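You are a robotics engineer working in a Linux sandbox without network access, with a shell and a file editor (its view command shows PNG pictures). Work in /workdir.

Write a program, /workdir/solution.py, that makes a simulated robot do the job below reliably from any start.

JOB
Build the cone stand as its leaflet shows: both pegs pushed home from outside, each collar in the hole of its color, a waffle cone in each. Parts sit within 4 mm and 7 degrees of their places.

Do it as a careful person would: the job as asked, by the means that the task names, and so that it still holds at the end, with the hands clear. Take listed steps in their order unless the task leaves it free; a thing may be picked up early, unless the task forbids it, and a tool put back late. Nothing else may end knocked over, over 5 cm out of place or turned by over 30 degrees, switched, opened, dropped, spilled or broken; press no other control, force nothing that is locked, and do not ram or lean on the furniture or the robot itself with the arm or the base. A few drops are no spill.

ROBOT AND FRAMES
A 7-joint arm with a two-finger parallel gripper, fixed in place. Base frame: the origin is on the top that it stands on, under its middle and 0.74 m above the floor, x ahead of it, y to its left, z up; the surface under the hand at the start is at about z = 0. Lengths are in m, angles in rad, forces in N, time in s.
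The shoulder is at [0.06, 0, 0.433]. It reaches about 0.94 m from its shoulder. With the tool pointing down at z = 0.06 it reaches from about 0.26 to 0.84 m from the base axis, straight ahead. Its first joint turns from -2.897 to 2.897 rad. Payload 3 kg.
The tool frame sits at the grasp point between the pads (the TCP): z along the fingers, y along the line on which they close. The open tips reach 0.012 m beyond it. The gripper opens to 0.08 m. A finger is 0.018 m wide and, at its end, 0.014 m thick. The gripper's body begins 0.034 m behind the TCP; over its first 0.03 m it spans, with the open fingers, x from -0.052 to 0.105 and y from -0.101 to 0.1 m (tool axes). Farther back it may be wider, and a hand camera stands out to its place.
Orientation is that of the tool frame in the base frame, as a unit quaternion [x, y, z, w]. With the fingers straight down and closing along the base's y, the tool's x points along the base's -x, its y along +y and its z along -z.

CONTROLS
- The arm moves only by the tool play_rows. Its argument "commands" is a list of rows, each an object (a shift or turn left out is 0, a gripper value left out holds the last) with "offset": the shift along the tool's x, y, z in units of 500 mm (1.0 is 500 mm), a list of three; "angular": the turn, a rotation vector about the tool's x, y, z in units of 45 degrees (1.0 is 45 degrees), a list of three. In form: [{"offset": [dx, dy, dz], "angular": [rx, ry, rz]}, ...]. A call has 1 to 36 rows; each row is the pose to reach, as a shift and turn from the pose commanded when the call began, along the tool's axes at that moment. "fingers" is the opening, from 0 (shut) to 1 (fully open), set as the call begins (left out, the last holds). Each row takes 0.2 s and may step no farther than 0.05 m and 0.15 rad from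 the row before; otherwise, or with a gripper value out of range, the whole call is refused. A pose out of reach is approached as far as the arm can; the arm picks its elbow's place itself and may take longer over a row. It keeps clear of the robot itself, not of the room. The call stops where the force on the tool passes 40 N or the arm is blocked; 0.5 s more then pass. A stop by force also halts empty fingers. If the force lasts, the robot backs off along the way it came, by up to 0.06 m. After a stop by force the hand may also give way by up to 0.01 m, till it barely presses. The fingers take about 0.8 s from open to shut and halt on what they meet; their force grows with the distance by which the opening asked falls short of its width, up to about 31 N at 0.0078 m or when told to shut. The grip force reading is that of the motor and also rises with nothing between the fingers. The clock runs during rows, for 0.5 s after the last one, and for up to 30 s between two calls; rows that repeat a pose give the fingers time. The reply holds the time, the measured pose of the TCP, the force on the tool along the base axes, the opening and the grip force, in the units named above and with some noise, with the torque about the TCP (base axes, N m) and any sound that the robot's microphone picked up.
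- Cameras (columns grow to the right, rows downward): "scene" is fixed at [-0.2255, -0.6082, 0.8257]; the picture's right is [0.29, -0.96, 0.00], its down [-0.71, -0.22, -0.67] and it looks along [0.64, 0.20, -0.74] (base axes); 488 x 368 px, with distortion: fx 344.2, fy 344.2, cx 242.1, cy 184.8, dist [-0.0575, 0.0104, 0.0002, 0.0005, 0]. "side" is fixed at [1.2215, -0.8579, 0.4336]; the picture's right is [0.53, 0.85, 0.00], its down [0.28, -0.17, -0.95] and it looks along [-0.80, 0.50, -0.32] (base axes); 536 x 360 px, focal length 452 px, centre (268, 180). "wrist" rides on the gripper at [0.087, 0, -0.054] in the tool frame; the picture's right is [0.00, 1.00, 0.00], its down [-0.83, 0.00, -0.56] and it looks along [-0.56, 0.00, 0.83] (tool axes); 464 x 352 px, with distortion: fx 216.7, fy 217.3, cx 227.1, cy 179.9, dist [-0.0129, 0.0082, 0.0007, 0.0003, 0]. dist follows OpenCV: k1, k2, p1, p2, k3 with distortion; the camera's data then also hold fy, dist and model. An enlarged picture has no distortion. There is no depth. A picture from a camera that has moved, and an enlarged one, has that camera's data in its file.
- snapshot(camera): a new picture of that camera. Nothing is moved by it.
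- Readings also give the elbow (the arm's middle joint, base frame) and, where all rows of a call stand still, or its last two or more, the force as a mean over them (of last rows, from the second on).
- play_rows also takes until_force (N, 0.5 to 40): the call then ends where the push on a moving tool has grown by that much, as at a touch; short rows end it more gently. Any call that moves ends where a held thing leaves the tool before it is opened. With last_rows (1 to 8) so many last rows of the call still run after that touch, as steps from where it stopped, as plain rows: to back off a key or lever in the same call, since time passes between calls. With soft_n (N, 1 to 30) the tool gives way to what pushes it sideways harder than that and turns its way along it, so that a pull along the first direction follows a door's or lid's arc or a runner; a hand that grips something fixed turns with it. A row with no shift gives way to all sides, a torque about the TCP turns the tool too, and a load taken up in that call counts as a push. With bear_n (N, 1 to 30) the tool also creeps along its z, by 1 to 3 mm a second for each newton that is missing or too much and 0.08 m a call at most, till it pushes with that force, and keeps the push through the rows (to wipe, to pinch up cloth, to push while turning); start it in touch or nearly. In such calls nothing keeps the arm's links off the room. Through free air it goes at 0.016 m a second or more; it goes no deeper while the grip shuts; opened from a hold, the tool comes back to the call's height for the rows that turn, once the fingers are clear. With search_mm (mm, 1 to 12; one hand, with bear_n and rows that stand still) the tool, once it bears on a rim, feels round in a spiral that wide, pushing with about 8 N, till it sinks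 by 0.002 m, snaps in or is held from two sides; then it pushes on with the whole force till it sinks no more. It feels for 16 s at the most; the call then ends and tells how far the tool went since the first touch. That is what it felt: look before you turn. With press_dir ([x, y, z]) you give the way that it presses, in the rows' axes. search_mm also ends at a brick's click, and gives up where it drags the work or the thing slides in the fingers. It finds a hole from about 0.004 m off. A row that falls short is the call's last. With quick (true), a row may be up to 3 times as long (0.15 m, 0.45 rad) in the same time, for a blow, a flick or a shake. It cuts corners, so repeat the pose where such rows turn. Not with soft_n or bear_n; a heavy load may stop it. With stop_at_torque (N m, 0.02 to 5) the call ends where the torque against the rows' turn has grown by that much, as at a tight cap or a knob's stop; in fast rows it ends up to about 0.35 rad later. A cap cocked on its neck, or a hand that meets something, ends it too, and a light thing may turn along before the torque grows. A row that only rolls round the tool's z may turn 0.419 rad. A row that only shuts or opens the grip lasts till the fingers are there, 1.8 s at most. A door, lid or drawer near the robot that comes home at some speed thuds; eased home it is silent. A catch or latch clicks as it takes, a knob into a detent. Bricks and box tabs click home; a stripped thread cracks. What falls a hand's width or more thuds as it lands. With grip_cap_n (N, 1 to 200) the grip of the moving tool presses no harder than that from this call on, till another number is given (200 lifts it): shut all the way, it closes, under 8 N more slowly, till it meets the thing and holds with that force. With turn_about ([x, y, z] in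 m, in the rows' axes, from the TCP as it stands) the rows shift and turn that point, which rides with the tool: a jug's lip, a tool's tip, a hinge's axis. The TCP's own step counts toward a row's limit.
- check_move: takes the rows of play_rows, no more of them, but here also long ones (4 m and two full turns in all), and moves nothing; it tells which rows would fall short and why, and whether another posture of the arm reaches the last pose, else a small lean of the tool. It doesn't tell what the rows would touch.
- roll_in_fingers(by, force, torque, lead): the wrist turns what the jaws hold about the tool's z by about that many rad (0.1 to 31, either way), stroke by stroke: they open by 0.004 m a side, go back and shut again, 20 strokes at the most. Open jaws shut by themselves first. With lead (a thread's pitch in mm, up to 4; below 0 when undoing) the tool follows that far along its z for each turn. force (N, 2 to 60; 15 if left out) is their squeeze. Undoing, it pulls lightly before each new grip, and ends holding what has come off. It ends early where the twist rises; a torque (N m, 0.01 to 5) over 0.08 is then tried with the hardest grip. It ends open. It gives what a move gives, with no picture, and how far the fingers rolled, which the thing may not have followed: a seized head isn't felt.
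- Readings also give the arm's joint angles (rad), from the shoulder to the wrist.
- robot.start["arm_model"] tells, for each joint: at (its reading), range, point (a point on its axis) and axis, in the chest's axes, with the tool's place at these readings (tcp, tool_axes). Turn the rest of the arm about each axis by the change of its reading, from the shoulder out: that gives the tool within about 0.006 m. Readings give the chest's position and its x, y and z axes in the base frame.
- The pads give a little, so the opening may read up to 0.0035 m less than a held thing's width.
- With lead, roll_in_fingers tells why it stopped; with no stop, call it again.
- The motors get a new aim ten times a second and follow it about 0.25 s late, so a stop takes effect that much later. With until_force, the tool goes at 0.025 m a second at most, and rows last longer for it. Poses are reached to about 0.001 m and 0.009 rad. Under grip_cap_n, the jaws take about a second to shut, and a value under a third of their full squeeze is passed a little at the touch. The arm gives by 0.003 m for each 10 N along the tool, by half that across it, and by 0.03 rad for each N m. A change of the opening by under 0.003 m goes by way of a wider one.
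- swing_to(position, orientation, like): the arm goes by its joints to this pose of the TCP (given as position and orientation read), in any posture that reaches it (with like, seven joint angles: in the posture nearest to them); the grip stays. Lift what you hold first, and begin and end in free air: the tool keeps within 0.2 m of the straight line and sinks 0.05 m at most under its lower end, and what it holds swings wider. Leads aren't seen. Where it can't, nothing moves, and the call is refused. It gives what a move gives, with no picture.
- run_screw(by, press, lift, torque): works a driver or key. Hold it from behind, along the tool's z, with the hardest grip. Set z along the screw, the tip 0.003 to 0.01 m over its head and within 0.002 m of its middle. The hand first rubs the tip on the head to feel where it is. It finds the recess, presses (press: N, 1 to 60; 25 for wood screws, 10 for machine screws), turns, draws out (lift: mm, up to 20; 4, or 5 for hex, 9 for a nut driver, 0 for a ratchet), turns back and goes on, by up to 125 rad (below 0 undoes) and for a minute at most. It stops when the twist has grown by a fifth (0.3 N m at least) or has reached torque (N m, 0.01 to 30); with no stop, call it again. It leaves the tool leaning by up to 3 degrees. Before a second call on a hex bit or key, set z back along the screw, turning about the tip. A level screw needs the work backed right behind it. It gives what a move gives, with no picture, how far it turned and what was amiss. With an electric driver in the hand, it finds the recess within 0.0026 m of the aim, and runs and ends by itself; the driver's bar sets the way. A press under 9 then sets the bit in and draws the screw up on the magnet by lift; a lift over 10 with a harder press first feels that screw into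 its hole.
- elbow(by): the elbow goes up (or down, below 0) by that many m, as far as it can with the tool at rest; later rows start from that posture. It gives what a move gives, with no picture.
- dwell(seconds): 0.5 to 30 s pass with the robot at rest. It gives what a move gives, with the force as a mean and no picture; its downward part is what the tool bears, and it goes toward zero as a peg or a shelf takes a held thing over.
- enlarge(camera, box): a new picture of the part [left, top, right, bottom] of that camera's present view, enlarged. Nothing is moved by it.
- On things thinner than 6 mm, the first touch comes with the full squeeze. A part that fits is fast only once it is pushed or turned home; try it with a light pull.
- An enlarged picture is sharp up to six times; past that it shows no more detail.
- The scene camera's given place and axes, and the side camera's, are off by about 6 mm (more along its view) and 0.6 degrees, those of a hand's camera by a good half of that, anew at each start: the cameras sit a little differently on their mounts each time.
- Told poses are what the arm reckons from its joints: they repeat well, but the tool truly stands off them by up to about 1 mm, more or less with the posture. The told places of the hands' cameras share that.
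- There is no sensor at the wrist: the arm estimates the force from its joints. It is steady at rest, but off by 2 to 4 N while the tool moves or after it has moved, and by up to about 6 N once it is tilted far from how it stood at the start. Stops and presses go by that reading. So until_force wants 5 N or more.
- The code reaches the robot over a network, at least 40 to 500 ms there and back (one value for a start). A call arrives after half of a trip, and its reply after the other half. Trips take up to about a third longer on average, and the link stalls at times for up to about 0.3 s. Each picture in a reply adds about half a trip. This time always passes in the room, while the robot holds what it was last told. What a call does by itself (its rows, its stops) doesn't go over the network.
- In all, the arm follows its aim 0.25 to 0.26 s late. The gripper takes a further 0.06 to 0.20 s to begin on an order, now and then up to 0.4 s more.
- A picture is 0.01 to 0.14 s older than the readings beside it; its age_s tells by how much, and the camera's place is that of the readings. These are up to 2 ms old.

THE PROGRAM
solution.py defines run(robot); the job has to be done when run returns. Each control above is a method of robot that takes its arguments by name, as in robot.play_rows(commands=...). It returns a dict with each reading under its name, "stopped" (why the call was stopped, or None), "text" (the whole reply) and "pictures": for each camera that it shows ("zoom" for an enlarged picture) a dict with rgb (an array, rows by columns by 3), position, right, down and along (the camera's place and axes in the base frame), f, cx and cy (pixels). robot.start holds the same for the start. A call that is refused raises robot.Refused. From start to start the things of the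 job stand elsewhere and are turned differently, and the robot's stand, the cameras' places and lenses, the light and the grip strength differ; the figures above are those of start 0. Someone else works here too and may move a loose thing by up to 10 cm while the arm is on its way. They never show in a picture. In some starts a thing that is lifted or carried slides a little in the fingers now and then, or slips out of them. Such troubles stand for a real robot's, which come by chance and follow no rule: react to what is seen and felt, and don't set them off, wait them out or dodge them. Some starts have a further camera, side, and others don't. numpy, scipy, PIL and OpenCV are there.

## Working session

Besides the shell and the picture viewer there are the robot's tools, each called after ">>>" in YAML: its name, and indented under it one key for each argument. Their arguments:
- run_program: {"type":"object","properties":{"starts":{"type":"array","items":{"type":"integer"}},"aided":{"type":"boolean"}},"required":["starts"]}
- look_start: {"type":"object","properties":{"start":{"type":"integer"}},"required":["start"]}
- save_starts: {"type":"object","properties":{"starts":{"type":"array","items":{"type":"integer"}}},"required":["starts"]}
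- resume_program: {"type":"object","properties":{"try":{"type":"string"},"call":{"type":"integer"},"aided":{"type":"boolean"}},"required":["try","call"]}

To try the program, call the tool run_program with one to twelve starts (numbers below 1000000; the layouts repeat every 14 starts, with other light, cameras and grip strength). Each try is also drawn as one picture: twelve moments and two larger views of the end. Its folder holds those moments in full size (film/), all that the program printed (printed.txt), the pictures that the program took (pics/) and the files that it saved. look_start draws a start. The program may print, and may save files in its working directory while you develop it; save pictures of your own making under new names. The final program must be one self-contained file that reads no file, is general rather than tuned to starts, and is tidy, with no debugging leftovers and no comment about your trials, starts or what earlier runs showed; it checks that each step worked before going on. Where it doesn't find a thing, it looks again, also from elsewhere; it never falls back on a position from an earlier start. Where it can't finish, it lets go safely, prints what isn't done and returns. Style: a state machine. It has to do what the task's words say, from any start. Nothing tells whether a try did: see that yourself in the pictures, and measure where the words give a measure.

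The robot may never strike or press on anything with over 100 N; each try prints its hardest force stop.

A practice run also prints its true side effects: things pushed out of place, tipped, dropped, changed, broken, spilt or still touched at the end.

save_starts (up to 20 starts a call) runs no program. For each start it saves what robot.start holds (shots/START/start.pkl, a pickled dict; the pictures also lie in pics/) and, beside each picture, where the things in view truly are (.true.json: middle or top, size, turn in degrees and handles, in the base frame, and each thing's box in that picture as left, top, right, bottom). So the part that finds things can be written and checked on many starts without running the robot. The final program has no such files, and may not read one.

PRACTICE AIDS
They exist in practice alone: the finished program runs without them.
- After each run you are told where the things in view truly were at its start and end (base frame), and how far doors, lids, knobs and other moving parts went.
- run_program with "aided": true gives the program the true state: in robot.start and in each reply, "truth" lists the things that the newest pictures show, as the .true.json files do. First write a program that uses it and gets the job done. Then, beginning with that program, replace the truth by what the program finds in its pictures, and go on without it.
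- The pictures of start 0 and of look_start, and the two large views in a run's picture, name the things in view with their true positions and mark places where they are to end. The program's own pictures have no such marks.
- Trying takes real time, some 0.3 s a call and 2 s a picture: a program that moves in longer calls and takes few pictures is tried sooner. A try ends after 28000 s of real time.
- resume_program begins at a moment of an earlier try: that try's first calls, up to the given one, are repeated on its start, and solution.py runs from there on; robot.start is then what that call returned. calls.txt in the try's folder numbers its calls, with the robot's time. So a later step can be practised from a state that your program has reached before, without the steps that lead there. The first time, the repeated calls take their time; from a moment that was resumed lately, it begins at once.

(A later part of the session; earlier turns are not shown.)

>>> run_program:
  starts: [0,1,3,7]
  aided: true

```text
start 0: the program ran to its end; ended at 171 s after 46 calls; force stops 0; side effects: none; picture: runs/015_start0/film.png
truly, at the start (base frame, m): slate foot middle [0.467, -0.29, 0.012], turned 0.0 degrees; drip dish middle [0.097, -0.322, 0.021], turned 0.0 degrees; upright middle [0.057, -0.232, 0.076], turned 0.0 degrees; locking peg middle [0.059, -0.482, 0.019], turned 0.0 degrees; drip dish middle [0.097, -0.407, 0.021], turned 0.0 degrees; upright middle [0.112, -0.232, 0.076], turned 0.0 degrees; locking peg middle [0.125, -0.482, 0.019], turned 180.0 degrees; cone rack middle [0.222, -0.343, 0.022], turned 90.0 degrees; cone collar middle [0.704, -0.467, 0.019], turned 0.0 degrees; waffle cone middle [0.798, -0.467, 0.07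], turned 0.0 degrees; cone collar middle [0.704, -0.383, 0.019], turned 0.0 degrees; waffle cone middle [0.798, -0.383, 0.07], turned 0.0 degrees; cone collar middle [0.704, -0.299, 0.019], turned 0.0 degrees; waffle cone middle [0.798, -0.299, 0.07], turned 0.0 degrees; cone collar middle [0.704, -0.215, 0.019], turned 0.0 degrees; waffle cone middle [0.798, -0.215, 0.07], turned 0.0 degrees
truly, at the end (base frame, m): slate foot middle [0.467, -0.29, 0.012], turned 0.0 degrees; drip dish middle [0.097, -0.322, 0.021], turned 0.0 degrees; upright middle [0.057, -0.232, 0.076], turned 0.0 degrees; locking peg middle [0.059, -0.482, 0.019], turned 0.0 degrees; drip dish middle [0.097, -0.407, 0.021], turned 0.0 degrees; upright middle [0.112, -0.232, 0.076], turned 0.0 degrees; locking peg middle [0.125, -0.482, 0.019], turned 180.0 degrees; cone rack middle [0.222, -0.343, 0.022], turned 90.0 degrees; cone collar middle [0.704, -0.467, 0.019], turned 0.0 degrees; waffle cone middle [0.798, -0.467, 0.07], turned 0.0 degrees; cone collar middle [0.704, -0.383, 0.019], turned 0.0 degrees; waffle cone middle [0.798, -0.383, 0.07], turned 0.0 degrees; cone collar middle [0.704, -0.299, 0.019], turned 0.0 degrees; waffle cone middle [0.798, -0.299, 0.07], turned 0.0 degrees; cone collar middle [0.704, -0.215, 0.019], turned 0.0 degrees; waffle cone middle [0.798, -0.215, 0.07], turned 0.0 degrees
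Something cannot be found.
Not done: left dish, right dish, left upright, right upright, rack, left peg, right peg, purple collar, pink collar, black collar, blue collar, cone in the purple collar, cone in the pink collar, cone in the black collar, cone in the blue collar
cpu 77 calls 46 pics 23

start 1: the program ran to its end; ended at 169 s after 46 calls; force stops 0; side effects: none; picture: runs/015_start1/film.png
truly, at the start (base frame, m): slate foot middle [0.412, -0.293, 0.012], turned -5.0 degrees; drip dish middle [0.044, -0.325, 0.021], turned 3.0 degrees; upright middle [-0.001, -0.237, 0.076], turned 3.0 degrees; locking peg middle [0.015, -0.487, 0.019], turned 3.0 degrees; drip dish middle [0.049, -0.41, 0.021], turned 3.0 degrees; upright middle [0.054, -0.234, 0.076], turned 3.0 degrees; locking peg middle [0.081, -0.483, 0.019], turned -177.0 degrees; cone rack middle [0.17, -0.338, 0.022], turned 93.0 degrees; cone collar middle [0.654, -0.467, 0.019], turned 0.0 degrees; waffle cone middle [0.748, -0.467, 0.07], turned 0.0 degrees; cone collar middle [0.654, -0.383, 0.019], turned 0.0 degrees; waffle cone middle [0.748, -0.383, 0.07], turned 0.0 degrees; cone collar middle [0.654, -0.299, 0.019], turned 0.0 degrees; waffle cone middle [0.748, -0.299, 0.07], turned 0.0 degrees; cone collar middle [0.654, -0.215, 0.019], turned 0.0 degrees; waffle cone middle [0.748, -0.215, 0.07], turned 0.0 degrees
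truly, at the end (base frame, m): slate foot middle [0.412, -0.293, 0.012], turned -5.0 degrees; drip dish middle [0.044, -0.325, 0.021], turned 3.0 degrees; upright middle [-0.001, -0.237, 0.076], turned 3.0 degrees; locking peg middle [0.015, -0.487, 0.019], turned 3.0 degrees; drip dish middle [0.049, -0.41, 0.021], turned 3.0 degrees; upright middle [0.054, -0.234, 0.076], turned 3.0 degrees; locking peg middle [0.081, -0.483, 0.019], turned -177.0 degrees; cone rack middle [0.17, -0.338, 0.022], turned 93.0 degrees; cone collar middle [0.654, -0.467, 0.019], turned 0.0 degrees; waffle cone middle [0.748, -0.467, 0.07], turned 0.0 degrees; cone collar middle [0.654, -0.383, 0.019], turned 0.0 degrees; waffle cone middle [0.748, -0.383, 0.07], turned 0.0 degrees; cone collar middle [0.654, -0.299, 0.019], turned 0.0 degrees; waffle cone middle [0.748, -0.299, 0.07], turned 0.0 degrees; cone collar middle [0.654, -0.215, 0.019], turned 0.0 degrees; waffle cone middle [0.748, -0.215, 0.07], turned 0.0 degrees
Something cannot be found.
Not done: left dish, right dish, left upright, right upright, rack, left peg, right peg, purple collar, pink collar, black collar, blue collar, cone in the purple collar, cone in the pink collar, cone in the black collar, cone in the blue collar
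cpu 80 calls 46 pics 23

start 3: the program ran to its end; ended at 581 s after 134 calls; force stops 0; side effects: none; picture: runs/015_start3/film.png
truly, at the start (base frame, m): slate foot middle [0.461, -0.31, 0.012], turned 6.0 degrees; drip dish middle [0.093, -0.315, 0.021], turned 2.0 degrees; upright middle [0.051, -0.226, 0.076], turned 2.0 degrees; locking peg middle [0.059, -0.476, 0.019], turned 2.0 degrees; drip dish middle [0.095, -0.4, 0.021], turned 2.0 degrees; upright middle [0.106, -0.225, 0.076], turned 2.0 degrees; locking peg middle [0.125, -0.474, 0.019], turned -178.0 degrees; cone rack middle [0.218, -0.332, 0.022], turned 92.0 degrees; cone collar middle [0.706, -0.462, 0.019], turned 0.0 degrees; waffle cone middle [0.8, -0.463, 0.07], turned 0.0 degrees; cone collar middle [0.706, -0.378, 0.019], turned 0.0 degrees; waffle cone middle [0.8, -0.379, 0.07], turned 0.0 degrees; cone collar middle [0.707, -0.294, 0.019], turned 0.0 degrees; waffle cone middle [0.801, -0.295, 0.07], turned 0.0 degrees; cone collar middle [0.708, -0.21, 0.019], turned 0.0 degrees; waffle cone middle [0.802, -0.211, 0.07], turned 0.0 degrees
truly, at the end (base frame, m): slate foot middle [0.461, -0.31, 0.012], turned 6.0 degrees; drip dish middle [0.4, -0.315, 0.027], turned 6.0 degrees; upright middle [0.6, -0.296, 0.071], turned 6.0 degrees; locking peg middle [0.059, -0.476, 0.019], turned 2.0 degrees; drip dish middle [0.523, -0.304, 0.027], turned -174.0 degrees; upright middle [0.322, -0.324, 0.071], turned 6.0 degrees; locking peg middle [0.125, -0.474, 0.019], turned -178.0 degrees; cone rack middle [0.461, -0.31, 0.11], turned 6.0 degrees; cone collar middle [0.706, -0.462, 0.019], turned 0.0 degrees; waffle cone middle [0.8, -0.463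, 0.07], turned 0.0 degrees; cone collar middle [0.706, -0.378, 0.019], turned 0.0 degrees; waffle cone middle [0.8, -0.379, 0.07], turned 0.0 degrees; cone collar middle [0.707, -0.294, 0.019], turned 0.0 degrees; waffle cone middle [0.801, -0.295, 0.07], turned 0.0 degrees; cone collar middle [0.708, -0.21, 0.019], turned 0.0 degrees; waffle cone middle [0.802, -0.211, 0.07], turned 0.0 degrees
There is no way to grip the left peg.
Not done: left peg, right peg, purple collar, pink collar, black collar, blue collar, cone in the purple collar, cone in the pink collar, cone in the black collar, cone in the blue collar
cpu 458 calls 134 pics 51

start 7: the program ran to its end; ended at 380 s after 112 calls; force stops 0; side effects: none; picture: runs/015_start7/film.png
truly, at the start (base frame, m): slate foot middle [0.465, -0.334, 0.012], turned 3.0 degrees; drip dish middle [0.1, -0.304, 0.021], turned -5.0 degrees; upright middle [0.068, -0.21, 0.076], turned -5.0 degrees; locking peg middle [0.048, -0.46, 0.019], turned -5.0 degrees; drip dish middle [0.093, -0.388, 0.021], turned -5.0 degrees; upright middle [0.122, -0.215, 0.076], turned -5.0 degrees; locking peg middle [0.114, -0.465, 0.019], turned 175.0 degrees; cone rack middle [0.223, -0.335, 0.022], turned 85.0 degrees; cone collar middle [0.704, -0.467, 0.019], turned 0.0 degrees; waffle cone middle [0.798, -0.467, 0.07], turned 0.0 degrees; cone collar middle [0.704, -0.383, 0.019], turned 0.0 degrees; waffle cone middle [0.798, -0.383, 0.07], turned 0.0 degrees; cone collar middle [0.704, -0.299, 0.019], turned 0.0 degrees; waffle cone middle [0.798, -0.299, 0.07], turned 0.0 degrees; cone collar middle [0.704, -0.215, 0.019], turned 0.0 degrees; waffle cone middle [0.798, -0.215, 0.07],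 turned 0.0 degrees
truly, at the end (base frame, m): slate foot middle [0.465, -0.334, 0.012], turned 3.0 degrees; drip dish middle [0.208, -0.355, 0.037], turned 17.0 degrees; upright middle [0.068, -0.21, 0.076], turned -5.0 degrees; locking peg middle [0.048, -0.46, 0.019], turned -5.0 degrees; drip dish middle [0.402, -0.338, 0.027], turned 3.0 degrees; upright middle [0.122, -0.215, 0.076], turned -5.0 degrees; locking peg middle [0.114, -0.465, 0.019], turned 175.0 degrees; cone rack middle [0.223, -0.335, 0.022], turned 85.0 degrees; cone collar middle [0.704, -0.467, 0.019], turned 0.0 degrees; waffle cone middle [0.798, -0.467, 0.07], turned 0.0 degrees; cone collar middle [0.704, -0.383, 0.019], turned 0.0 degrees; waffle cone middle [0.798, -0.383, 0.07], turned 0.0 degrees; cone collar middle [0.704, -0.299, 0.019], turned 0.0 degrees; waffle cone middle [0.798, -0.299, 0.07], turned 0.0 degrees; cone collar middle [0.704, -0.215, 0.019], turned 0.0 degrees; waffle cone middle [0.798, -0.215, 0.07], turned 0.0 degrees
pick: the fingers did not close on the part for the left dish
pick: the fingers did not close on the part for the right dish
pick: the fingers did not close on the part for the right dish
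There is no way to grip the right dish.
Not done: right dish, left upright, right upright, rack, left peg, right peg, purple collar, pink collar, black collar, blue collar, cone in the purple collar, cone in the pink collar, cone in the black collar, cone in the blue collar
cpu 119 calls 112 pics 43
```

```bash
cd /workdir; cut -c1-200 runs/015_start0/dev.txt | head -120
```

```text
== search #0 cpu0 
   #1 t4 16 finge=1.00 [ 484.5 -388.8  420.6] F [-0.7  0.8 -1.7] w80.0 q357 -0.2 -0.1 1.3 -0.7  
   pic 1 #2 f216
     found foot [ 470.3 -285.1   12.1] sup 0.84 col 0.87 seen 0.65 ERR [3.3 4.9 0.1] yaw 0.1 tilt 0.0/0
     missing []
== search #2 cpu3 
== calibrate #2 cpu3 
   #3 t12 19 finge=1.00 [ 481.9 -322.2  331.1] F [-0.1 -1.2 -0.3] w80.0 q357 -0.1 -0.1 0.7 -2.4  
   pic 2 #4 f303
   #5 t15 10 finge=1.00 [ 454.3 -321.2  331.7] F [-2.9 -0.6 -0.7] w80.0 q357 -0.2 -0.1 0.8 -1.7  
   pic 3 #6 f294
   #7 t19 15 finge=1.00 [ 430.1 -282.8  331.7] F [-0.5 -0.2 -0.8] w80.0 q357 -0.1 -0.1 0.9 -0.5  
   pic 4 #8 f350
   #9 t24 17 finge=1.00 [ 473.  -247.1  330.9] F [ 0.1 -0.4 -1.3] w80.0 q357 -0.1 0.1 0.8 1.0  
   pic 5 #10 f345
   mount [-2.8 -0.8  0.7] [ 2.3 -3.5  0.3] drift [ 1.   1.4 -0.2] seat [ 86.6   0.1 -54.1] sup 0.89 col 0.82 seen 0.68 ERR [ 1.1 -0.6  0.4] yaw -0.0 tilt 0.0/0
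== search #10 cpu4 
   #11 t28 14 finge=1.00 [ 156.  -288.9  421.6] F [-2.2 -1.2 -0.7] w80.0 q357 -0.4 -0.3 1.4 -0.3  
   pic 6 #12 f258
     found ptray [ 142.6 -337.    17.4] sup 0.61 col 0.35 seen 0.59 
     found ctray [ 122.8 -336.9   17.3] sup 0.65 col 0.38 seen 0.56 
     missing []
== search #12 cpu10 
== calibrate #12 cpu10 
   #13 t40 23 finge=1.00 [ 475.7 -315.9  205.1] F [-1.7 -0.6  0. ] w80.0 q357 -0.4 0.3 0.6 -2.7  
   pic 7 #14 f216
   #15 t44 12 finge=1.00 [ 450.4 -313.   205.6] F [-0.1 -0.1 -2.7] w80.0 q357 -0.5 0.4 0.5 -1.9  
   pic 8 #16 f220
   #17 t48 12 finge=1.00 [ 439.5 -287.5  205.7] F [ 0.1 -0.5  0.4] w80.0 q357 -0.7 0.5 0.4 -0.9  
   pic 9 #18 f216
   #19 t52 17 finge=1.00 [ 471.2 -261.7  205.5] F [-1.4 -1.2 -0.4] w80.0 q357 -1.0 0.7 0.6 0.6  
   pic 10 #20 f216
   mount [-2.8 -1.2  0.7] [ 0.5 -4.  -1.3] drift [ 0.9  1.3 -0.1] seat [ 86.6   0.1 -54. ] sup 0.89 col 0.76 seen 0.66 ERR [ 1.1 -0.1  0.4] yaw 0.1 tilt 0.1/0
== search #20 cpu11 
   #21 t58 15 finge=1.00 [ 135.1 -347.3  294.8] F [ 0.6  1.  -0.9] w80.0 q357 -1.1 -0.7 1.1 -0.2  
   pic 11 #22 f260
     ptray True sup 0.57 col 0.35 seen 0.62 d [-0.1 -0.5 -0.1] 0.0 
     ctray True sup 0.66 col 0.40 seen 0.56 d [ 0.3 -0.5 -0. ] 0.0 
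     missing ['purple', 'pink', 'black', 'blue', 'cone', 'cone', 'cone', 'cone']
== search #22 cpu15 
   #23 t64 7 finge=1.00 [ 156.7 -348.6  294. ] F [-0.7  0.6 -2. ] w80.0 q357 -1.1 -0.7 1.1 -0.1  
   pic 12 #24 f263
     ptray True sup 0.58 col 0.36 seen 0.60 d [0.3 0.1 0. ] 0.0 
     ctray True sup 0.61 col 0.44 seen 0.52 d [ 0.1  0.1 -0. ] 0.0 
     found dish [  98.2 -321.4   21.2] sup 0.76 col 0.93 seen 0.50 ERR [ 0.3 -0.7  0.3] yaw -0.1 tilt 0.0/0
     found dish [  98.  -405.6   21.2] sup 0.66 col 0.63 seen 0.67 ERR [0.  0.1 0.3] yaw -0.2 tilt 0.0/0
     found upright [  58.3 -231.5   76. ] sup 0.72 col 0.92 seen 0.38 ERR [ 0.4 -0.9  0.1] yaw -0.0 tilt 0.0/0
     found upright [ 115.3 -230.9   76. ] sup 0.50 col 0.78 seen 0.40 ERR [ 2.4 -0.3  0.1] yaw -6.5 tilt 0.0/0
     found rack [ 223.1 -342.8   22.3] sup 0.74 col 0.57 seen 0.78 ERR [ 0.1 -1.1  0.5] yaw -0.1 tilt 0.0/0
     found peg [  59.3 -482.3   19.2] sup 0.62 col 0.68 seen 0.71 ERR [-0.6 -1.6  0.4] yaw -0.2 tilt 0.0/0
     found peg [ 125.4 -482.4   19.2] sup 0.54 col 0.63 seen 0.73 ERR [-0.6 -1.7  0.4] yaw -0.4 tilt 0.0/0
     missing []
== search #24 cpu25 
   #25 t79 15 finge=1.00 [-181.5 -337.2  421.1] F [-0.2 -0.9 -0.3] w80.0 q357 -0.8 -0.7 1.2 -1.0  
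   pic 13 #26 f258
     missing ['purple', 'pink', 'black', 'blue', 'cone', 'cone', 'cone', 'cone']
== search #26 cpu30 
   #27 t89 21 finge=1.00 [ 437.7 -340.9  419.5] F [-0.7 -0.6 -2. ] w80.0 q357 -0.2 -0.2 1.2 -0.9  
   pic 14 #28 f269
     found purple [ 713.5 -298.4    9.3] sup 0.83 col 0.41 seen 0.55 ERR [ 8.6 -0.7 -9.6] yaw -1.1 tilt 0.0/0
     found pink [ 714.  -470.5    9.3] sup 0.78 col 0.47 seen 0.56 ERR [ 9.  -4.9 -9.6] yaw 1.6 tilt 0.0/0
     found black [ 712.6 -212.4    9.3] sup 0.66 col 0.67 seen 0.56 ERR [ 7.7  1.3 -9.6] yaw 6.2 tilt 0.0/0
     found blue [ 713.5 -384.5    9.3] sup 0.84 col 0.63 seen 0.56 ERR [ 8.6 -2.9 -9.6] yaw -2.8 tilt 0.0/0
     found cone [ 810.6 -383.9   60.3] sup 0.87 col 0.79 seen 0.63 ERR [11.6 -2.2 -9.6] yaw 2.3 tilt 180.0/0
     found cone [ 810.2 -297.6   60.3] sup 0.82 col 0.83 seen 0.54 ERR [11.2  0.1 -9.6] yaw -21.1 tilt 180.0/0
     missing ['cone', 'cone']
== search #28 cpu34 
   #29 t97 13 finge=1.00 [ 128.1 -340.2  420.4] F [ 0.4  0.7 -2.1] w80.0 q357 -0.4 -0.3 1.3 -0.5  
   pic 15 #30 f257
     ptray True sup 0.71 col 0.56 seen 0.49 d [-0.8 -0.1  0.1] 0.0 
     ctray True sup 0.78 col 0.58 seen 0.50 d [-0.9 -0.1  0. ] 0.0 
     missing ['cone', 'cone']
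== search #30 cpu35 
   #31 t103 19 finge=1.00 [ 102.2 -401.6  287.8] F [-0.5  0.5 -0.5] w80.0 q357 -1.0 -0.4 0.7 -2.5  
   pic 16 #32 f289
     ptray True sup 0.73 col 0.63 seen 0.49 d [ 0.9  0.5 -0.3] 0.1 
     ctray True sup 0.73 col 0.73 seen 0.44 d [ 1.7  0.4 -0.1] 0.2 
     missing ['cone', 'cone']
== search #32 cpu39 
   #33 t112 13 finge=1.00 [-181.4 -343.6  419.5] F [-1.7 -2.2 -1.1] w80.0 q357 -0.7 -0.6 0.8 -2.7  
   pic 17 #34 f258
     missing ['cone', 'cone']
== search #34 cpu45 
   #35 t122 21 finge=1.00 [ 442.3 -347.   419.9] F [-0.9 -2.   0.3] w80.0 q357 0.2 -0.2 0.8 -2.1  
   pic 18 #36 f286
     found cone [ 808.6 -210.6   60.3] sup 0.80 col 0.84 seen 0.70 ERR [ 9.7  3.1 -9.6] yaw 10.7 tilt 180.0/0
     missing ['cone']
== search #36 cpu50 
   #37 t132 14 finge=1.00 [  93.  -397.3  415.3] F [-0.2 -1.5 -1.6] w80.0 q357 -0.2 -0.2 0.9 -2.3  
   pic 19 #38 f265
     ptray True sup 0.63 col 0.57 seen 0.51 d [-0.2 -0.8 -0.1] 0.1 
     ctray True sup 0.73 col 0.65 seen 0.47 d [-0.7 -0.7 -0.1] 0.0 
     missing ['cone']
== search #38 cpu56 
   #39 t143 19 finge=1.00 [ 132.2 -352.6  294. ] F [ 0.1 -0.8 -1.8] w80.0 q357 0.1 -0.1 0.9 -0.3  
   pic 20 #40 f261
     ptray True sup 0.74 col 0.60 seen 0.43 d [-0.5  0.4  0.1] 0.1 
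     ctray True sup 0.69 col 0.64 seen 0.44 d [-0.9  0.4  0. ] 0.1 
     missing ['cone']
== search #40 cpu61 
   #41 t151 14 finge=1.00 [-178.5 -336.3  420.3] F [ 0.6  1.  -1.6] w80.0 q357 -0.3 -0.2 1.3 -0.4  
   pic 21 #42 f286
     missing ['cone']
== search #42 cpu65 
   #43 t161 21 finge=1.00 [ 439.5 -339.6  421.9] F [ 0.2 -0.1 -1.7] w80.0 q357 0.5 0.0 1.3 0.2  
   pic 22 #44 f258
     missing ['cone']
== search #44 cpu71 
   #45 t171 13 finge=1.00 [ 130.7 -336.9  419.7] F [-0.2 -1.9 -0.4] w80.0 q357 0.1 0.0 1.3 -0.1  
   pic 23 #46 f268
     ptray True sup 0.77 col 0.55 seen 0.45 d [-0.2  0.2  0.1] 0.1 
     ctray True sup 0.78 col 0.56 seen 0.51 d [-0.5  0.2  0. ] 0.0 
     missing ['cone']
== search #46 cpu77 
== give_up #46 cpu77 
== finish #46 cpu77 
```

```bash
cd /workdir; cat src/c_vision.py
```

```text
# ---------------------------------------------------------------- seeing

# Hue of each tint against the white of the table: log(red / green), log(blue / green) and log(brightness),
# and how far each of these may stray.
PALETTE = {
    SLATE: ((-0.02, 0.04, -1.1), (0.12, 0.14, 0.75)),
    STEEL: ((0.02, -0.03, -0.75), (0.16, 0.2, 0.65)),
    GREEN: ((-0.28, -0.12, -0.6), (0.2, 0.2, 1.0)),
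    WOOD: ((0.24, -0.5, -0.4), (0.16, 0.28, 0.7)),
    BROWN: ((0.29, -0.38, -1.3), (0.2, 0.34, 0.8)),
    WAFFLE: ((0.36, -0.66, -0.4), (0.17, 0.28, 0.8)),
    PURPLE: ((0.28, 0.47, -0.7), (0.2, 0.24, 1.0)),
    PINK: ((0.62, 0.2, -0.4), (0.3, 0.17, 0.9)),
    BLACK: ((0.0, -0.12, -1.6), (0.3, 0.26, 0.85)),
    BLUE: ((-0.2, 0.48, -0.6), (0.3, 0.26, 1.0)),
    TABLE: ((0, 0, 0), (0.1, 0.15, 0.55)),
}

LYING = np.array([30 * MM, 30 * MM, 0.3 * MM, 0.002, 0.002, 0.5])
FREE = np.array([10 * MM, 10 * MM, 10 * MM, 0.2, 0.2, 0.2])

Match = namedtuple('Match', 'pose support colour seen')


def told_pose(picture):
    return from_axes(picture['position'], picture['right'], picture['down'], picture['along'])


def table_white(rgb):
    """The colour of the table, from a picture that shows much of it."""
    pixels = rgb.reshape(-1, 3)[::7]
    low, high = np.percentile(pixels.min(1), (60, 90))
    return np.median(pixels[(pixels.min(1) >= low) & (pixels.min(1) <= high)], 0)


class View:
    """An undistorted picture.  The camera truly stands at told @ mount."""

    def __init__(self, picture, mount, white, hand):
        self.told = told_pose(picture)
        self.camera = self.told @ mount
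        self.f, self.centre = picture['f'], np.array([picture['cx'], picture['cy']])
        self.rgb = np.asarray(picture['rgb'], np.float32) / 255
        self.size = np.array(self.rgb.shape[1::-1])
        self.white = table_white(self.rgb) if white is None else white
        self.fingers, self.blockers = [hand], []
        self.spreads = {}
        lab = cv2.GaussianBlur(cv2.cvtColor(self.rgb, cv2.COLOR_RGB2Lab), (0, 0), 1.0)
        self.slopes = [cv2.Sobel(lab, -1, 1 - k, k, scale=1 / 8) for k in (0, 1)]
        self.grain = float(np.percentile(norm(self.slopes[0]), 35))

    @property
    def eye(self):
        return self.camera[:3, 3]

    def project(self, points):
        """Pixels of points in the room, and their distances along the camera's axis."""
        local = (points - self.eye) @ self.camera[:3, :3]
        depth = np.maximum(local[..., 2], 1e-3)
        return self.centre + self.f * local[..., :2] / depth[..., None], depth

    def covers(self, pixels):
        return ((pixels > 2) & (pixels < self.size - 3)).all(-1)

    def normals(self, points, directions):
        """Directions in the picture across edges in the room."""
        along = self.project(points + 1e-4 * directions)[0] - self.project(points)[0]
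        return unit(along[..., ::-1] * (-1, 1))

    def eye_in(self, frame):
        return carry(inverse(frame), self.eye[None])[0]

    def in_sight(self, points):
        """Which points in the room are in the picture and not behind a blocker."""
        free = self.covers(self.project(points)[0])
        for blocker in self.fingers + self.blockers:
            free[free] = ~blocker.shape.hides(carry(inverse(blocker.pose), points[free]), self.eye_in(blocker.pose))
        return free

    def edges(self, thing):
        edges = thing.shape.edges(self.eye_in(thing.pose))
        return edges[self.in_sight(carry(thing.pose, edges[:, :3]))]

    def skin(self, thing, count):
        skin = some(thing.shape.skin, 3 * count)
        skin = skin[~thing.shape.hides(skin[:, :3], self.eye_in(thing.pose))]
        return skin[self.in_sight(carry(thing.pose, skin[:, :3]))]

    @cached_property
    def hues(self):
        red, green, blue = np.moveaxis(np.log((cv2.GaussianBlur(self.rgb, (0, 0), 1.2) + 0.03) / (self.white + 0.03)), -1, 0)
        return np.dstack([red - green, blue - green, np.maximum(np.maximum(red, green), blue)])

    @cached_property
    def tints(self):
        """For each tint, how well each pixel goes with it."""
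        maps = np.zeros((TABLE + 1,) + self.rgb.shape[:2], np.float32)
        for tint, (usual, leeway) in PALETTE.items():
            maps[tint] = 1 / (1 + (((self.hues - usual) / leeway) ** 2).sum(-1) ** 3)
        return maps

    @cached_property
    def ridges(self):
        """For each of 8 directions, how clearly an edge runs across it at each pixel."""
        across, down = self.slopes
        whole = (across ** 2 + down ** 2).sum(-1) + 1e-9
        maps = []
        for angle in np.arange(8) * np.pi / 8:
            part = ((across * np.float32(np.cos(angle)) + down * np.float32(np.sin(angle))) ** 2).sum(-1)
            maps.append(part / (part + (4 * self.grain + 0.4) ** 2) * (part / whole) ** 3)
        return maps

    def spread(self, pixels):
        """The ridges, widened by so many pixels."""
        if pixels not in self.spreads:
            widen = np.ones((2 * pixels + 1,) * 2, np.uint8)
            self.spreads[pixels] = np.array([cv2.GaussianBlur(cv2.dilate(m, widen), (0, 0), 0.6 * pixels + 0.5)
                                             for m in self.ridges])
        return self.spreads[pixels]

    def average(self, maps, layers, pixels):
        """The mean of the maps over rows of pixels; what is out of the picture counts little."""
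        column, row = np.moveaxis(np.clip(pixels + 0.5, 0, self.size - 1).astype(int), -1, 0)
        return np.where(self.covers(pixels), maps[layers, row, column], 0.25).mean(-1)

    def colour_score(self, poses, skin):
        return self.average(self.tints, skin[:, 3].astype(int), self.project(carry(poses, skin[:, :3]))[0])

    def edge_score(self, poses, edges, slack):
        points = carry(poses, edges[:, :3])
        pixels, depth = self.project(points)
        normals = self.normals(points, edges[:, 3:] @ poses[..., :3, :3].swapaxes(-1, -2))
        layers = np.round(np.arctan2(normals[..., 1], normals[..., 0]) * 8 / np.pi).astype(int) % 8
        return self.average(self.spread(int(slack * self.f / depth.mean() + 0.5)), layers, pixels)

    def trace(self, thing, reach):
        """Seeks the picture's edges across those of the thing, within reach.

        Gives the thing's edge points in sight, the pixels found for them, the directions sought in and
        whether anything was found.
        """
        edges = self.edges(thing)
        points = carry(thing.pose, edges[:, :3])
        pixels, depth = self.project(points)
        normals = self.normals(points, edges[:, 3:] @ thing.pose[:3, :3].T)
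        if not len(points):
            return edges[:, :3], pixels, normals, np.zeros(0, bool)
        reach = np.clip(reach * self.f / depth, 2.0, 40)[:, None]
        steps = np.arange(-int(reach.max()) - 2, int(reach.max()) + 3)
        along = normals[:, ::-1] * (-1, 1)
        lines = (pixels + np.array([-2, 0, 2])[:, None, None] * along)[:, :, None] + normals[:, None] * steps[:, None]
        slopes = np.stack([np.mean([cv2.remap(slope, line, None, cv2.INTER_LINEAR) for line in lines.astype(np.float32)], 0)
                           for slope in self.slopes], -1)
        size, askew = (norm((slopes * way[:, None, None]).sum(-1)) for way in (normals, along))
        before, here, after, steps = size[:, :-2], size[:, 1:-1], size[:, 2:], steps[1:-1]
        peaks = (here >= before) & (here > after) & (np.abs(steps) <= reach)
        peaks &= (here > 2 * self.grain + 0.15) & (here > 2.2 * askew[:, 1:-1])
        merit = peaks * here / (here + 4 * self.grain + 1) * np.exp(-1.4 * (steps / reach) ** 2)
        best = np.arange(len(merit)), merit.argmax(1)
        between = 0.5 * (before - after)[best] / np.minimum((before - 2 * here + after)[best], -1e-9)
        found = pixels + normals * (steps[best[1]] + np.clip(between, -0.5, 0.5))[:, None]
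        return edges[:, :3], found, normals, peaks[best]

    def misfit(self, frame, traced):
        """How far traced points lie off their edges (in m, at the thing), with their places and the way off."""
        points, found, normals, _ = traced
        world = carry(frame, points)
        pixels, depth = self.project(world)
        outward = np.c_[normals, -((pixels - self.centre) * normals).sum(1) / self.f] @ self.camera[:3, :3].T
        return ((pixels - found) * normals).sum(1) * depth / self.f, world, outward, depth / self.f


def fit(views, thing, leeway, basis=None, reaches=(2.5, 1.5, 1.0, 1.0), mount=False):
    """Moves the thing's model onto the edges in the views, within a leeway along and about the axes of a basis.

    With mount, the camera's seat on the hand is corrected too.
    """
    shape, start = thing.shape, thing.pose
    basis = pose(middle(thing)) if basis is None else basis
    weights = np.r_[1 / leeway, np.repeat([1 / (4 * MM), 1 / 0.01], 3) if mount else []] ** 2
    change, cameras = np.zeros(len(weights)), [view.camera for view in views]
    frame = start
    for reach in reaches:
        traces = [view.trace(Thing(shape, frame), reach * MM) for view in views]
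        for _ in range(3):
            stiffness, pull = np.diag(weights), -weights * change
            for view, traced in zip(views, traces):
                off, world, outward, pixel = view.misfit(frame, traced)
                slopes = [motion_slopes(basis, world, outward)]
                slopes = np.hstack(slopes + [-motion_slopes(view.camera, world, outward)] * mount)
                scale = np.maximum(0.2 * reach * MM, 0.5 * pixel)
                trust = traced[3] / (1 + (off / scale) ** 2) / np.maximum(0.6 * MM, 1.5 * pixel) ** 2
                stiffness += slopes.T @ (slopes * trust[:, None])
                pull -= slopes.T @ (off * trust)
            change += np.linalg.solve(stiffness, pull)
            frame = basis @ pose(change[:3], change[3:6]) @ inverse(basis) @ start
            for view, camera in zip(views, cameras) if mount else ():
                view.camera = camera @ pose(change[6:9], change[9:])
    return judge(views, Thing(shape, frame))


def motion_slopes(basis, points, directions):
    """How far points go along their directions for a shift along, or a turn about, each axis of a basis."""
    return np.c_[directions @ basis[:3, :3], np.cross(points - basis[:3, 3], directions) @ basis[:3, :3]]


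def judge(views, thing):
    """How much of the thing's edges and colours the views bear out, and what share of its edges they show."""
    hits, colours = [], []
    for view in views:
        traced = view.trace(thing, 1.0 * MM)
        off, _, _, pixel = view.misfit(thing.pose, traced)
        hits.append(traced[3] & (np.abs(off) < np.maximum(0.6 * MM, 1.2 * pixel)))
        skin = view.skin(thing, 100)
        if len(skin):
            colours.append(view.colour_score(thing.pose, skin))
    hits = np.concatenate(hits)
    return Match(thing.pose, hits.sum() / (len(hits) + 5), np.mean(colours or [0]),
                 len(hits) / len(views) / len(thing.shape.creases))


def slide(view, thing, reach, step, basis):
    """The pose that suits the view best among those within reach along and about the axes of a basis."""
    steps = step / np.repeat([1, thing.shape.radius], 3)
    offsets = grid(*map(span, reach, steps))
    poses = basis @ pose(offsets[:, :3], offsets[:, 3:]) @ inverse(basis) @ thing.pose
    edges, skin = some(view.edges(thing), 110), view.skin(thing, 30)
    if len(edges) < 8 or len(skin) < 2:
        return thing
    scores = np.concatenate([view.edge_score(part, edges, step / 2) + 0.3 * view.colour_score(part, skin)
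                             for part in np.array_split(poses, 1 + len(poses) // 3000)])
    return Thing(thing.shape, poses[np.argmax(scores - 0.02 * norm(offsets / (np.array(reach) + 1e-9)))])


def narrow_down(view, thing, reach, basis):
    """Seeks the thing coarsely, then finely, within reach along and about the axes of a basis."""
    reach = np.array(reach, float)
    for step in (max(3 * MM, reach[:3].max() / 7), 1.5 * MM):
        thing = slide(view, thing, reach, step, basis)
        reach = np.minimum(reach, step * np.repeat([1, 1.5 / thing.shape.radius], 3))
    return thing


def locate(view, thing, reach, turn):
    """Fits a thing that lies within reach and turn of where it is thought to lie."""
    turn *= thing.shape.headings(thing.pose) > 1
    return fit([view], narrow_down(view, thing, (reach, reach, 0, 0, 0, turn), pose(middle(thing))), LYING)


def guesses(view, shape, rest, places, step, count):
    """The poses, lying in this rest at one of the places, whose colours and edges suit the view best."""
    above = carry(inverse(rest), 2 * UP[None])[0]
    skin = some(shape.skin, 600)
    if len(np.unique(skin[:, 3])) > 1:
        skin = skin[~shape.hides(skin[:, :3], above)]
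    tints, counts = np.unique(skin[:, 3], return_counts=True)
    skin = np.vstack([some(skin[skin[:, 3] == tint], int(np.ceil(30 * number / len(skin))))
                      for tint, number in zip(tints, counts)])
    hull = cv2.convexHull(carry(rest, shape.points)[:, :2].astype(np.float32))[:, 0]
    border = some(np.concatenate(np.linspace(hull, np.roll(hull, 1, 0), 6)), 24)
    border = np.c_[border * (1 + 2 * step / np.abs(hull).max(0)), np.zeros(len(border))]
    border = np.c_[carry(inverse(rest), border), np.full(len(border), tints[counts.argmax()])]

    period = shape.headings(rest)
    turns = spin(2, np.arange(0, period, min(0.3, 1.5 * step / shape.radius)) if period > 1 else [0.0]) @ rest
    places = pose(places)
    scores = np.concatenate([view.colour_score(places @ turn, skin) - 0.5 * view.colour_score(places @ turn, border)
                             for turn in turns])
    best = np.argsort(-scores)[:8000]
    poses = places[best % len(places)] @ turns[best // len(places)]
    scores = scores[best] + 2 * view.edge_score(poses, some(shape.edges(above), 80), 0.6 * step)
    middles, found = middle(Thing(shape, poses)), []
    while len(found) < count and scores.max() > 0:
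        found.append(poses[scores.argmax()])
        alike = (poses[:, :3, :3] * found[-1][:3, :3]).sum((1, 2)) > 0
        scores[(norm(middles - middles[scores.argmax()]) < 20 * MM) & (alike | (len(shape.twins) > 1))] = 0
    return found


def discover(view, shape, rest, floor, count):
    """Fits the shape, lying in this rest, at its likeliest places in the view; floor gives the heights of places."""
    step = np.clip(shape.radius / 10, 4 * MM, 12 * MM)
    places = floor(view.eye[:2] + grid(span(0.7, step), span(0.7, step)))
    places = places[view.covers(view.project(places)[0])]
    return [locate(view, Thing(shape, guess), 1.5 * step, min(0.3, 1.5 * step / shape.radius))
            for guess in (guesses(view, shape, rest, places, step, count) if len(places) else ())]


def merit(match):
    return match.support * np.sqrt(match.colour) * min(1, 0.3 + 3 * match.seen)
```

```bash
cd /workdir; cat src/b_shapes.py
```

```text
# ---------------------------------------------------------------- models of the parts

AIR, SLATE, STEEL, GREEN, WOOD, BROWN, WAFFLE, PURPLE, PINK, BLACK, BLUE, TABLE = range(12)


class Prism:
    """A prism (in mm) over a rectangle of half sizes a, b with corner radius r, wider at its top by grow."""

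    def __init__(self, tint, a, b, bottom, top, x=0, y=0, r=0, grow=0):
        self.tint = tint
        self.middle, self.half = np.array([x, y]) * MM, np.array([a, b]) * MM
        self.bottom, self.top, self.r = bottom * MM, top * MM, r * MM
        self.slope = grow / (top - bottom)
        self.round = a == b == r

    def holds(self, points):
        x, y = (np.abs(points[..., k] - self.middle[k]) - self.half[k] + self.r for k in (0, 1))
        z = points[..., 2]
        outside = np.hypot(np.maximum(x, 0), np.maximum(y, 0)) - self.r if self.r else np.maximum(x, y)
        return (outside <= self.slope * (z - self.bottom)) & (z >= self.bottom) & (z <= self.top)

    def outline(self, z, step):
        """Points round the prism at this height, and their outward directions."""
        grown = self.slope * (z - self.bottom)
        r = self.r + grown if self.r else 0
        core = self.half + grown - r
        points, angles = [], []
        for side in range(4):
            first, second = (core * [(1, -1), (1, 1), (-1, 1), (-1, -1)][k % 4] for k in (side, side + 1))
            count = int(np.ceil(norm(second - first) / step - 1e-6))
            points += [first + (second - first) * (k + 0.5) / count for k in range(count)]
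            angles += [side] * count
            count = int(np.ceil(r * np.pi / 2 / step))
            points += [second] * count
            angles += [side + (k + 0.5) / count for k in range(count)]
        angles = np.array(angles) * np.pi / 2
        outward = np.c_[np.cos(angles), np.sin(angles), 0 * angles]
        return np.c_[np.array(points) + self.middle, 0 * angles + z] + r * outward, outward

    def heights(self, step):
        count = int(np.ceil((self.top - self.bottom) / step))
        return self.bottom + (self.top - self.bottom) * (np.arange(count) + 0.5) / count

    def edges(self, step):
        """Rows of a point and a direction along the prism's edges."""
        rows = []
        for z in (self.bottom, self.top):
            points, outward = self.outline(z, step)
            rows.append(np.c_[points, np.cross(UP, outward)])
        for corner in grid((-1, 1), (-1, 1)) if not self.r else ():
            z = self.heights(step)
            places = self.middle + corner * (self.half + self.slope * (z[:, None] - self.bottom))
            along = np.r_[corner * self.slope, 1]
            rows.append(np.c_[places, z, np.tile(along / norm(along), (len(z), 1))])
        return np.vstack(rows)

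    def contour(self, eye, step):
        """Like edges, for the two lines at which a round prism curves out of sight."""
        off = eye[:2] - self.middle
        cosine = (self.r + self.slope * (eye[2] - self.bottom)) / (norm(off) + 1e-9)
        rows = [np.empty((0, 6))]
        for side in (-1, 1) if self.round and abs(cosine) < 0.97 else ():
            angle = np.arctan2(off[1], off[0]) + side * np.arccos(cosine)
            outward, z = np.array([np.cos(angle), np.sin(angle)]), self.heights(step)
            places = self.middle + np.outer(self.r + self.slope * (z - self.bottom), outward)
            along = np.r_[outward * self.slope, 1]
            rows.append(np.c_[places, z, np.tile(along / norm(along), (len(z), 1))])
        return np.vstack(rows)

    def skin(self, step):
        """Rows of a point and a direction across the prism's faces."""
        rows = [np.c_[self.outline(z, step)] for z in self.heights(step)]
        for z in (self.bottom, self.top):
            half = self.half + self.slope * (z - self.bottom) - 1e-5
            places = self.middle + grid(span(half[0], step), span(half[1], step))
            points = np.c_[places, np.full(len(places), z)]
            points = points[self.holds(points)]
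            rows.append(np.c_[points, np.tile(UP, (len(points), 1))])
        return np.vstack(rows)


def disc(tint, r, bottom, top, x=0, grow=0):
    return Prism(tint, r, r, bottom, top, x=x, r=r, grow=grow)


Pinch = namedtuple('Pinch', 'at axis width cost')


class Shape:
    """A solid made of prisms; later ones override earlier ones, and those of AIR cut holes.

    Its origin is the middle of its underside as it sits in the stand.  symmetry counts the turns about z
    that leave it alike.  rests are the turns (in degrees) in which it can lie, the usual one first, releases
    those in which it is let go to lie so, and lift is its height over the tray as it is laid out.  Pinches
    tell where, along which axis and across what width it can be gripped, and squeeze how hard.
    """

    def __init__(self, prisms, step=3, rounding=0, symmetry=1, rests=((0, 0, 0),), releases=None, lift=0,
                 pinches=(), squeeze=200):
        self.prisms, self.pinches, self.squeeze = prisms, pinches, squeeze
        self.step, self.rounding, self.lift = step * MM, rounding * MM, lift * MM
        self.round = symmetry > 2
        self.twins = spin(2, np.arange(symmetry) * 2 * np.pi / symmetry)
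        self.turns = pose(turn=np.array([rests, releases or rests], float) * DEG)
        solids = [p for p in prisms if p.tint != AIR]
        halves = [p.half + max(p.slope, 0) * (p.top - p.bottom) for p in solids]
        self.low = np.min([np.r_[p.middle - h, p.bottom] for p, h in zip(solids, halves)], 0)
        self.high = np.max([np.r_[p.middle + h, p.top] for p, h in zip(solids, halves)], 0)
        self.middle = (self.low + self.high) / 2
        self.radius = norm(self.high - self.low) / 2
        self.corners = grid(*zip(self.low, self.high))

    def tint_at(self, points):
        tints = np.zeros(points.shape[:-1], int)
        for prism in self.prisms:
            tints[prism.holds(points)] = prism.tint
        return tints

    @cached_property
    def creases(self):
        """The edges at which the surface bends or changes colour, and the way out of those that are square."""
        edges = np.vstack([p.edges(self.step) for p in self.prisms])
        edges = edges[np.sort(np.unique(np.round(edges[:, :3], 4), axis=0, return_index=True)[1])]
        first = unit(np.cross(edges[:, 3:], np.where(np.abs(edges[:, 5:]) > 0.3, [1.0, 0, 0], UP)))
        angles = (np.arange(12)[:, None, None] + 0.4) * np.pi / 6
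        probes = np.cos(angles) * first + np.sin(angles) * np.cross(edges[:, 3:], first)
        tints = self.tint_at(edges[:, :3] + 0.3 * MM * probes)
        solid = (tints != AIR).sum(0)
        painted = tints.max(0) != np.where(tints == AIR, TABLE, tints).min(0)
        outward = unit((probes * (tints == AIR)[..., None]).sum(0)) * (solid == 3)[:, None]
        return np.c_[edges, outward][(solid > 0) & (solid < 12) & ((solid != 6) | painted)]

    def edges(self, eye):
        """Rows of a point and a direction along each line that it shows to an eye in its own frame."""
        edges = np.vstack([self.creases] + [np.pad(p.contour(eye, self.step), ((0, 0), (0, 3)))
                                            for p in self.prisms if p.tint != AIR])
        points, along, outward = np.split(edges, 3, axis=1)
        aside = np.cross(unit(eye - points), along)
        end_on, aside = norm(aside) < 0.25, unit(aside)
        aside *= np.where(self.tint_at(points + 0.2 * MM * aside) == AIR, 1, -1)[:, None]
        shown = ~end_on & ~self.hides(points + 0.2 * MM * aside, eye)
        facing = (aside * outward).sum(1, keepdims=True)
        bulge = np.where(np.abs(facing) > 0.71, aside * np.sign(facing), outward)
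        return np.c_[points + self.rounding * (bulge - np.sqrt(2) * outward), along][shown]

    @cached_property
    def skin(self):
        """Rows of a point on the surface and its tint."""
        rows = np.vstack([p.skin(1.4 * MM) for p in self.prisms])
        inner, outer = (self.tint_at(rows[:, :3] + side * 0.2 * MM * rows[:, 3:]) for side in (-1, 1))
        return np.c_[rows[:, :3], inner + outer][(inner == AIR) != (outer == AIR)]

    @cached_property
    def points(self):
        """A thinner cloud of surface points."""
        points = self.skin[:, :3]
        return points[np.unique(np.round(points / (5 * MM)), axis=0, return_index=True)[1]]

    def grounded(self, turns):
        """The poses with these turns in which it touches the ground, with its middle over the origin."""
        lowest = carry(turns, self.skin[:, :3])[..., 2].min(1)
        return pose(-np.c_[carry(turns, self.middle[None])[:, 0, :2], lowest]) @ turns

    @cached_property
    def rests(self):
        return self.grounded(self.turns[0])

    @cached_property
    def releases(self):
        return raised(self.grounded(self.turns[1]), 2 * MM)

    def headings(self, frame):
        """The angle about the vertical after which it looks the same again as it lies."""
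        return 2 * np.pi / (len(self.twins) if abs(frame[2, 2]) > 0.9 else 1)

    def hides(self, points, eye):
        """Which of the points it keeps from an eye; all in its own frame."""
        rays = eye - points
        rays /= norm(rays)[:, None]
        with np.errstate(divide='ignore', invalid='ignore'):
            walls = (np.array([self.low, self.high])[:, None] - points) / rays
        enter = np.maximum(np.nanmax(walls.min(0), 1), 0.8 * MM)
        leave = np.minimum(np.nanmin(walls.max(0), 1), norm(eye - points))
        hidden = enter < leave
        steps = enter[hidden] + (leave - enter)[hidden] * np.linspace(0.01, 0.99, 36)[:, None] ** 1.6
        hidden[hidden] = self.tint_at(points[hidden] + steps[..., None] * rays[hidden]).any(0)
        return hidden


Thing = namedtuple('Thing', 'shape pose')


def middle(thing):
    return carry(thing.pose, thing.shape.middle[None])[..., 0, :]


def aligned(thing, frame):
    """Of the poses in which the thing looks as it does now, the nearest to the frame."""
    if thing.shape.round:
        return thing.pose @ spin(2, heading(inverse(thing.pose) @ frame))
    twins = thing.pose @ thing.shape.twins
    return twins[apart(twins, frame)[1].argmin()]


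def deviation(thing, frame):
    """How far the thing is shifted and turned from lying in the frame."""
    return norm(middle(thing) - middle(Thing(thing.shape, frame))), apart(aligned(thing, frame), frame)[1]


RECESS_X, SLOT_X = 62, 140
RINGS = {PURPLE: -93, PINK: -31, BLACK: 31, BLUE: 93}
COLOUR_NAMES = {PURPLE: 'purple', PINK: 'pink', BLACK: 'black', BLUE: 'blue'}
BOTH = (-1, 1)

FOOT = Shape([Prism(SLATE, 165, 50, 0, 24)]
             + [Prism(AIR, 57.4, 28.4, 16, 24, x=s * RECESS_X) for s in BOTH]
             + [Prism(AIR, 4.6, 20.7, 6, 24, x=s * SLOT_X) for s in BOTH], step=4, symmetry=2)

DISH = Shape([Prism(STEEL, 56, 27, 0, 22, r=6.5), Prism(AIR, 53.2, 24.2, 2.7, 22, r=4)],
             rounding=1.2, symmetry=2, rests=((0, 0, 0), (180, 0, 0), (90, 0, 0), (0, 90, 0)),
             pinches=(Pinch((54.6, 0, 21), 0, 2.8, 0), Pinch((0, 25.6, 21), 1, 2.8, 1), Pinch((0, 0, 11), 1, 54, 2),
                      Pinch((0, 10, 11), 2, 22, 3), Pinch((30, 0, 11), 1, 54, 3)))

UPRIGHT = Shape([Prism(GREEN, 2, 18, 0, 2, grow=2), Prism(GREEN, 4, 20, 2, 18), Prism(GREEN, 4, 28, 18, 100),
                 Prism(GREEN, 4, 15, 100, 128), Prism(GREEN, 4, 15, 128, 130, grow=-2), Prism(AIR, 4, 4.6, 108, 117.4)],
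                step=2, symmetry=2, rests=((0, 0, 0), (0, 90, 0)), lift=0.7,
                pinches=(Pinch((0, 0, 116), 0, 8, 0), Pinch((0, 0, 116), 1, 30, 2), Pinch((0, 0, 85), 1, 56, 2)))

RACK = Shape([Prism(GREEN, 162, 29, 0, 8)]
             + [disc(tint, 26.2, 7.5, 8, x=x) for tint, x in RINGS.items()]
             + [disc(AIR, 22.3, 0, 8, x=x) for x in RINGS.values()]
             + [Prism(AIR, 4.8, 15.8, 0, 8, x=s * SLOT_X) for s in BOTH], step=4, rounding=0.3, lift=8,
             pinches=(Pinch((0, 0, 6), 0, 19, 0), Pinch((0, 0, 6), 1, 58, 1)))

PEG = Shape([Prism(BROWN, 8, 8, 0, 18, x=-10), Prism(BROWN, 10, 4.1, 0, 8.2, x=8)], step=1.2, rounding=0.7,
            rests=((0, 0, 0), (90, 0, 0), (-90, 0, 0), (180, 0, 0), (0, -90, 0)),
            pinches=(Pinch((-14, 0, 9), 1, 16, 0), Pinch((-10, 0, 9), 1, 16, 1), Pinch((-10, 0, 9), 2, 18, 1)))

COLLARS = {tint: Shape([disc(tint, 21.5, 0, 7.5), disc(tint, 26.4, 7.5, 18), disc(AIR, 15, 0, 18, grow=3.4)],
                       step=2, rounding=0.3, symmetry=24, rests=((0, 0, 0), (180, 0, 0), (0, 90, 0)),
                       pinches=(Pinch((0, 0, 13), 1, 53, 0), Pinch((0, 22, 13), 1, 9, 2)))
           for tint in RINGS}

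CONE = Shape([disc(WAFFLE, 3.4, 0, 102, grow=19.2), disc(BROWN, 22.7, 102, 120, grow=3.4),
              disc(AIR, 3, 10, 120, grow=20.5)],
             step=2, symmetry=24, rests=((0, 180, 0), (0, 79.3, 0)), releases=((0, 180, 0), (0, 94, 0)), squeeze=6,
             pinches=(Pinch((0, 0, 42), 1, 25, 0), Pinch((0, 0, 106), 1, 49, 0)))

PART_TRAY = Shape([Prism(WOOD, 119.5, 172, 0, 10), Prism(WOOD, 119.5, 4, 10, 34, y=168)]
                  + [Prism(WOOD, 35, 3.5, 10, 18, x=80, y=s * 124 - 5.5) for s in BOTH]
                  + [Prism(WOOD, 12, 29, 10, 27, x=x, y=105.5) for x in (-85, -30)], step=6)
CONE_TRAY = Shape([Prism(WOOD, 100, 172, 0, 10), Prism(WOOD, 100, 4, 10, 34, y=168)], step=6)
TRAY_TOP = 10 * MM


def fingers(narrow, wide, margin=0):
    """The room (in the tool frame) that the fingers sweep between two openings, with a margin in mm."""
    inner, outer = narrow / MM / 2, wide / MM / 2
    return [Prism(BLACK, x + margin, (outer - inner + thick) / 2 + margin, back, front,
                  y=s * ((outer + inner + thick) / 2 + set_back))
            for s in BOTH for x, thick, set_back, back, front in ((9, 14.5, 0, -8, 12), (10.5, 21, 4, -34, -8))]


def palm(margin=0):
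    """The gripper's body and its camera."""
    blocks = ((21, 102, -60, -34, 0), (31, 102, -140, -60, 0), (17, 18, -81, -43, -36),
              (19, 15, -83, -47, 91), (30, 7, -98, -68, 50))
    return [Prism(BLACK, a + margin, b + margin, back - margin, front + margin, x=x) for a, b, back, front, x in blocks]


def cloud(prisms, step):
    return np.vstack([rows[:, :3] for p in prisms for rows in (p.edges(step), p.skin(step))])
```

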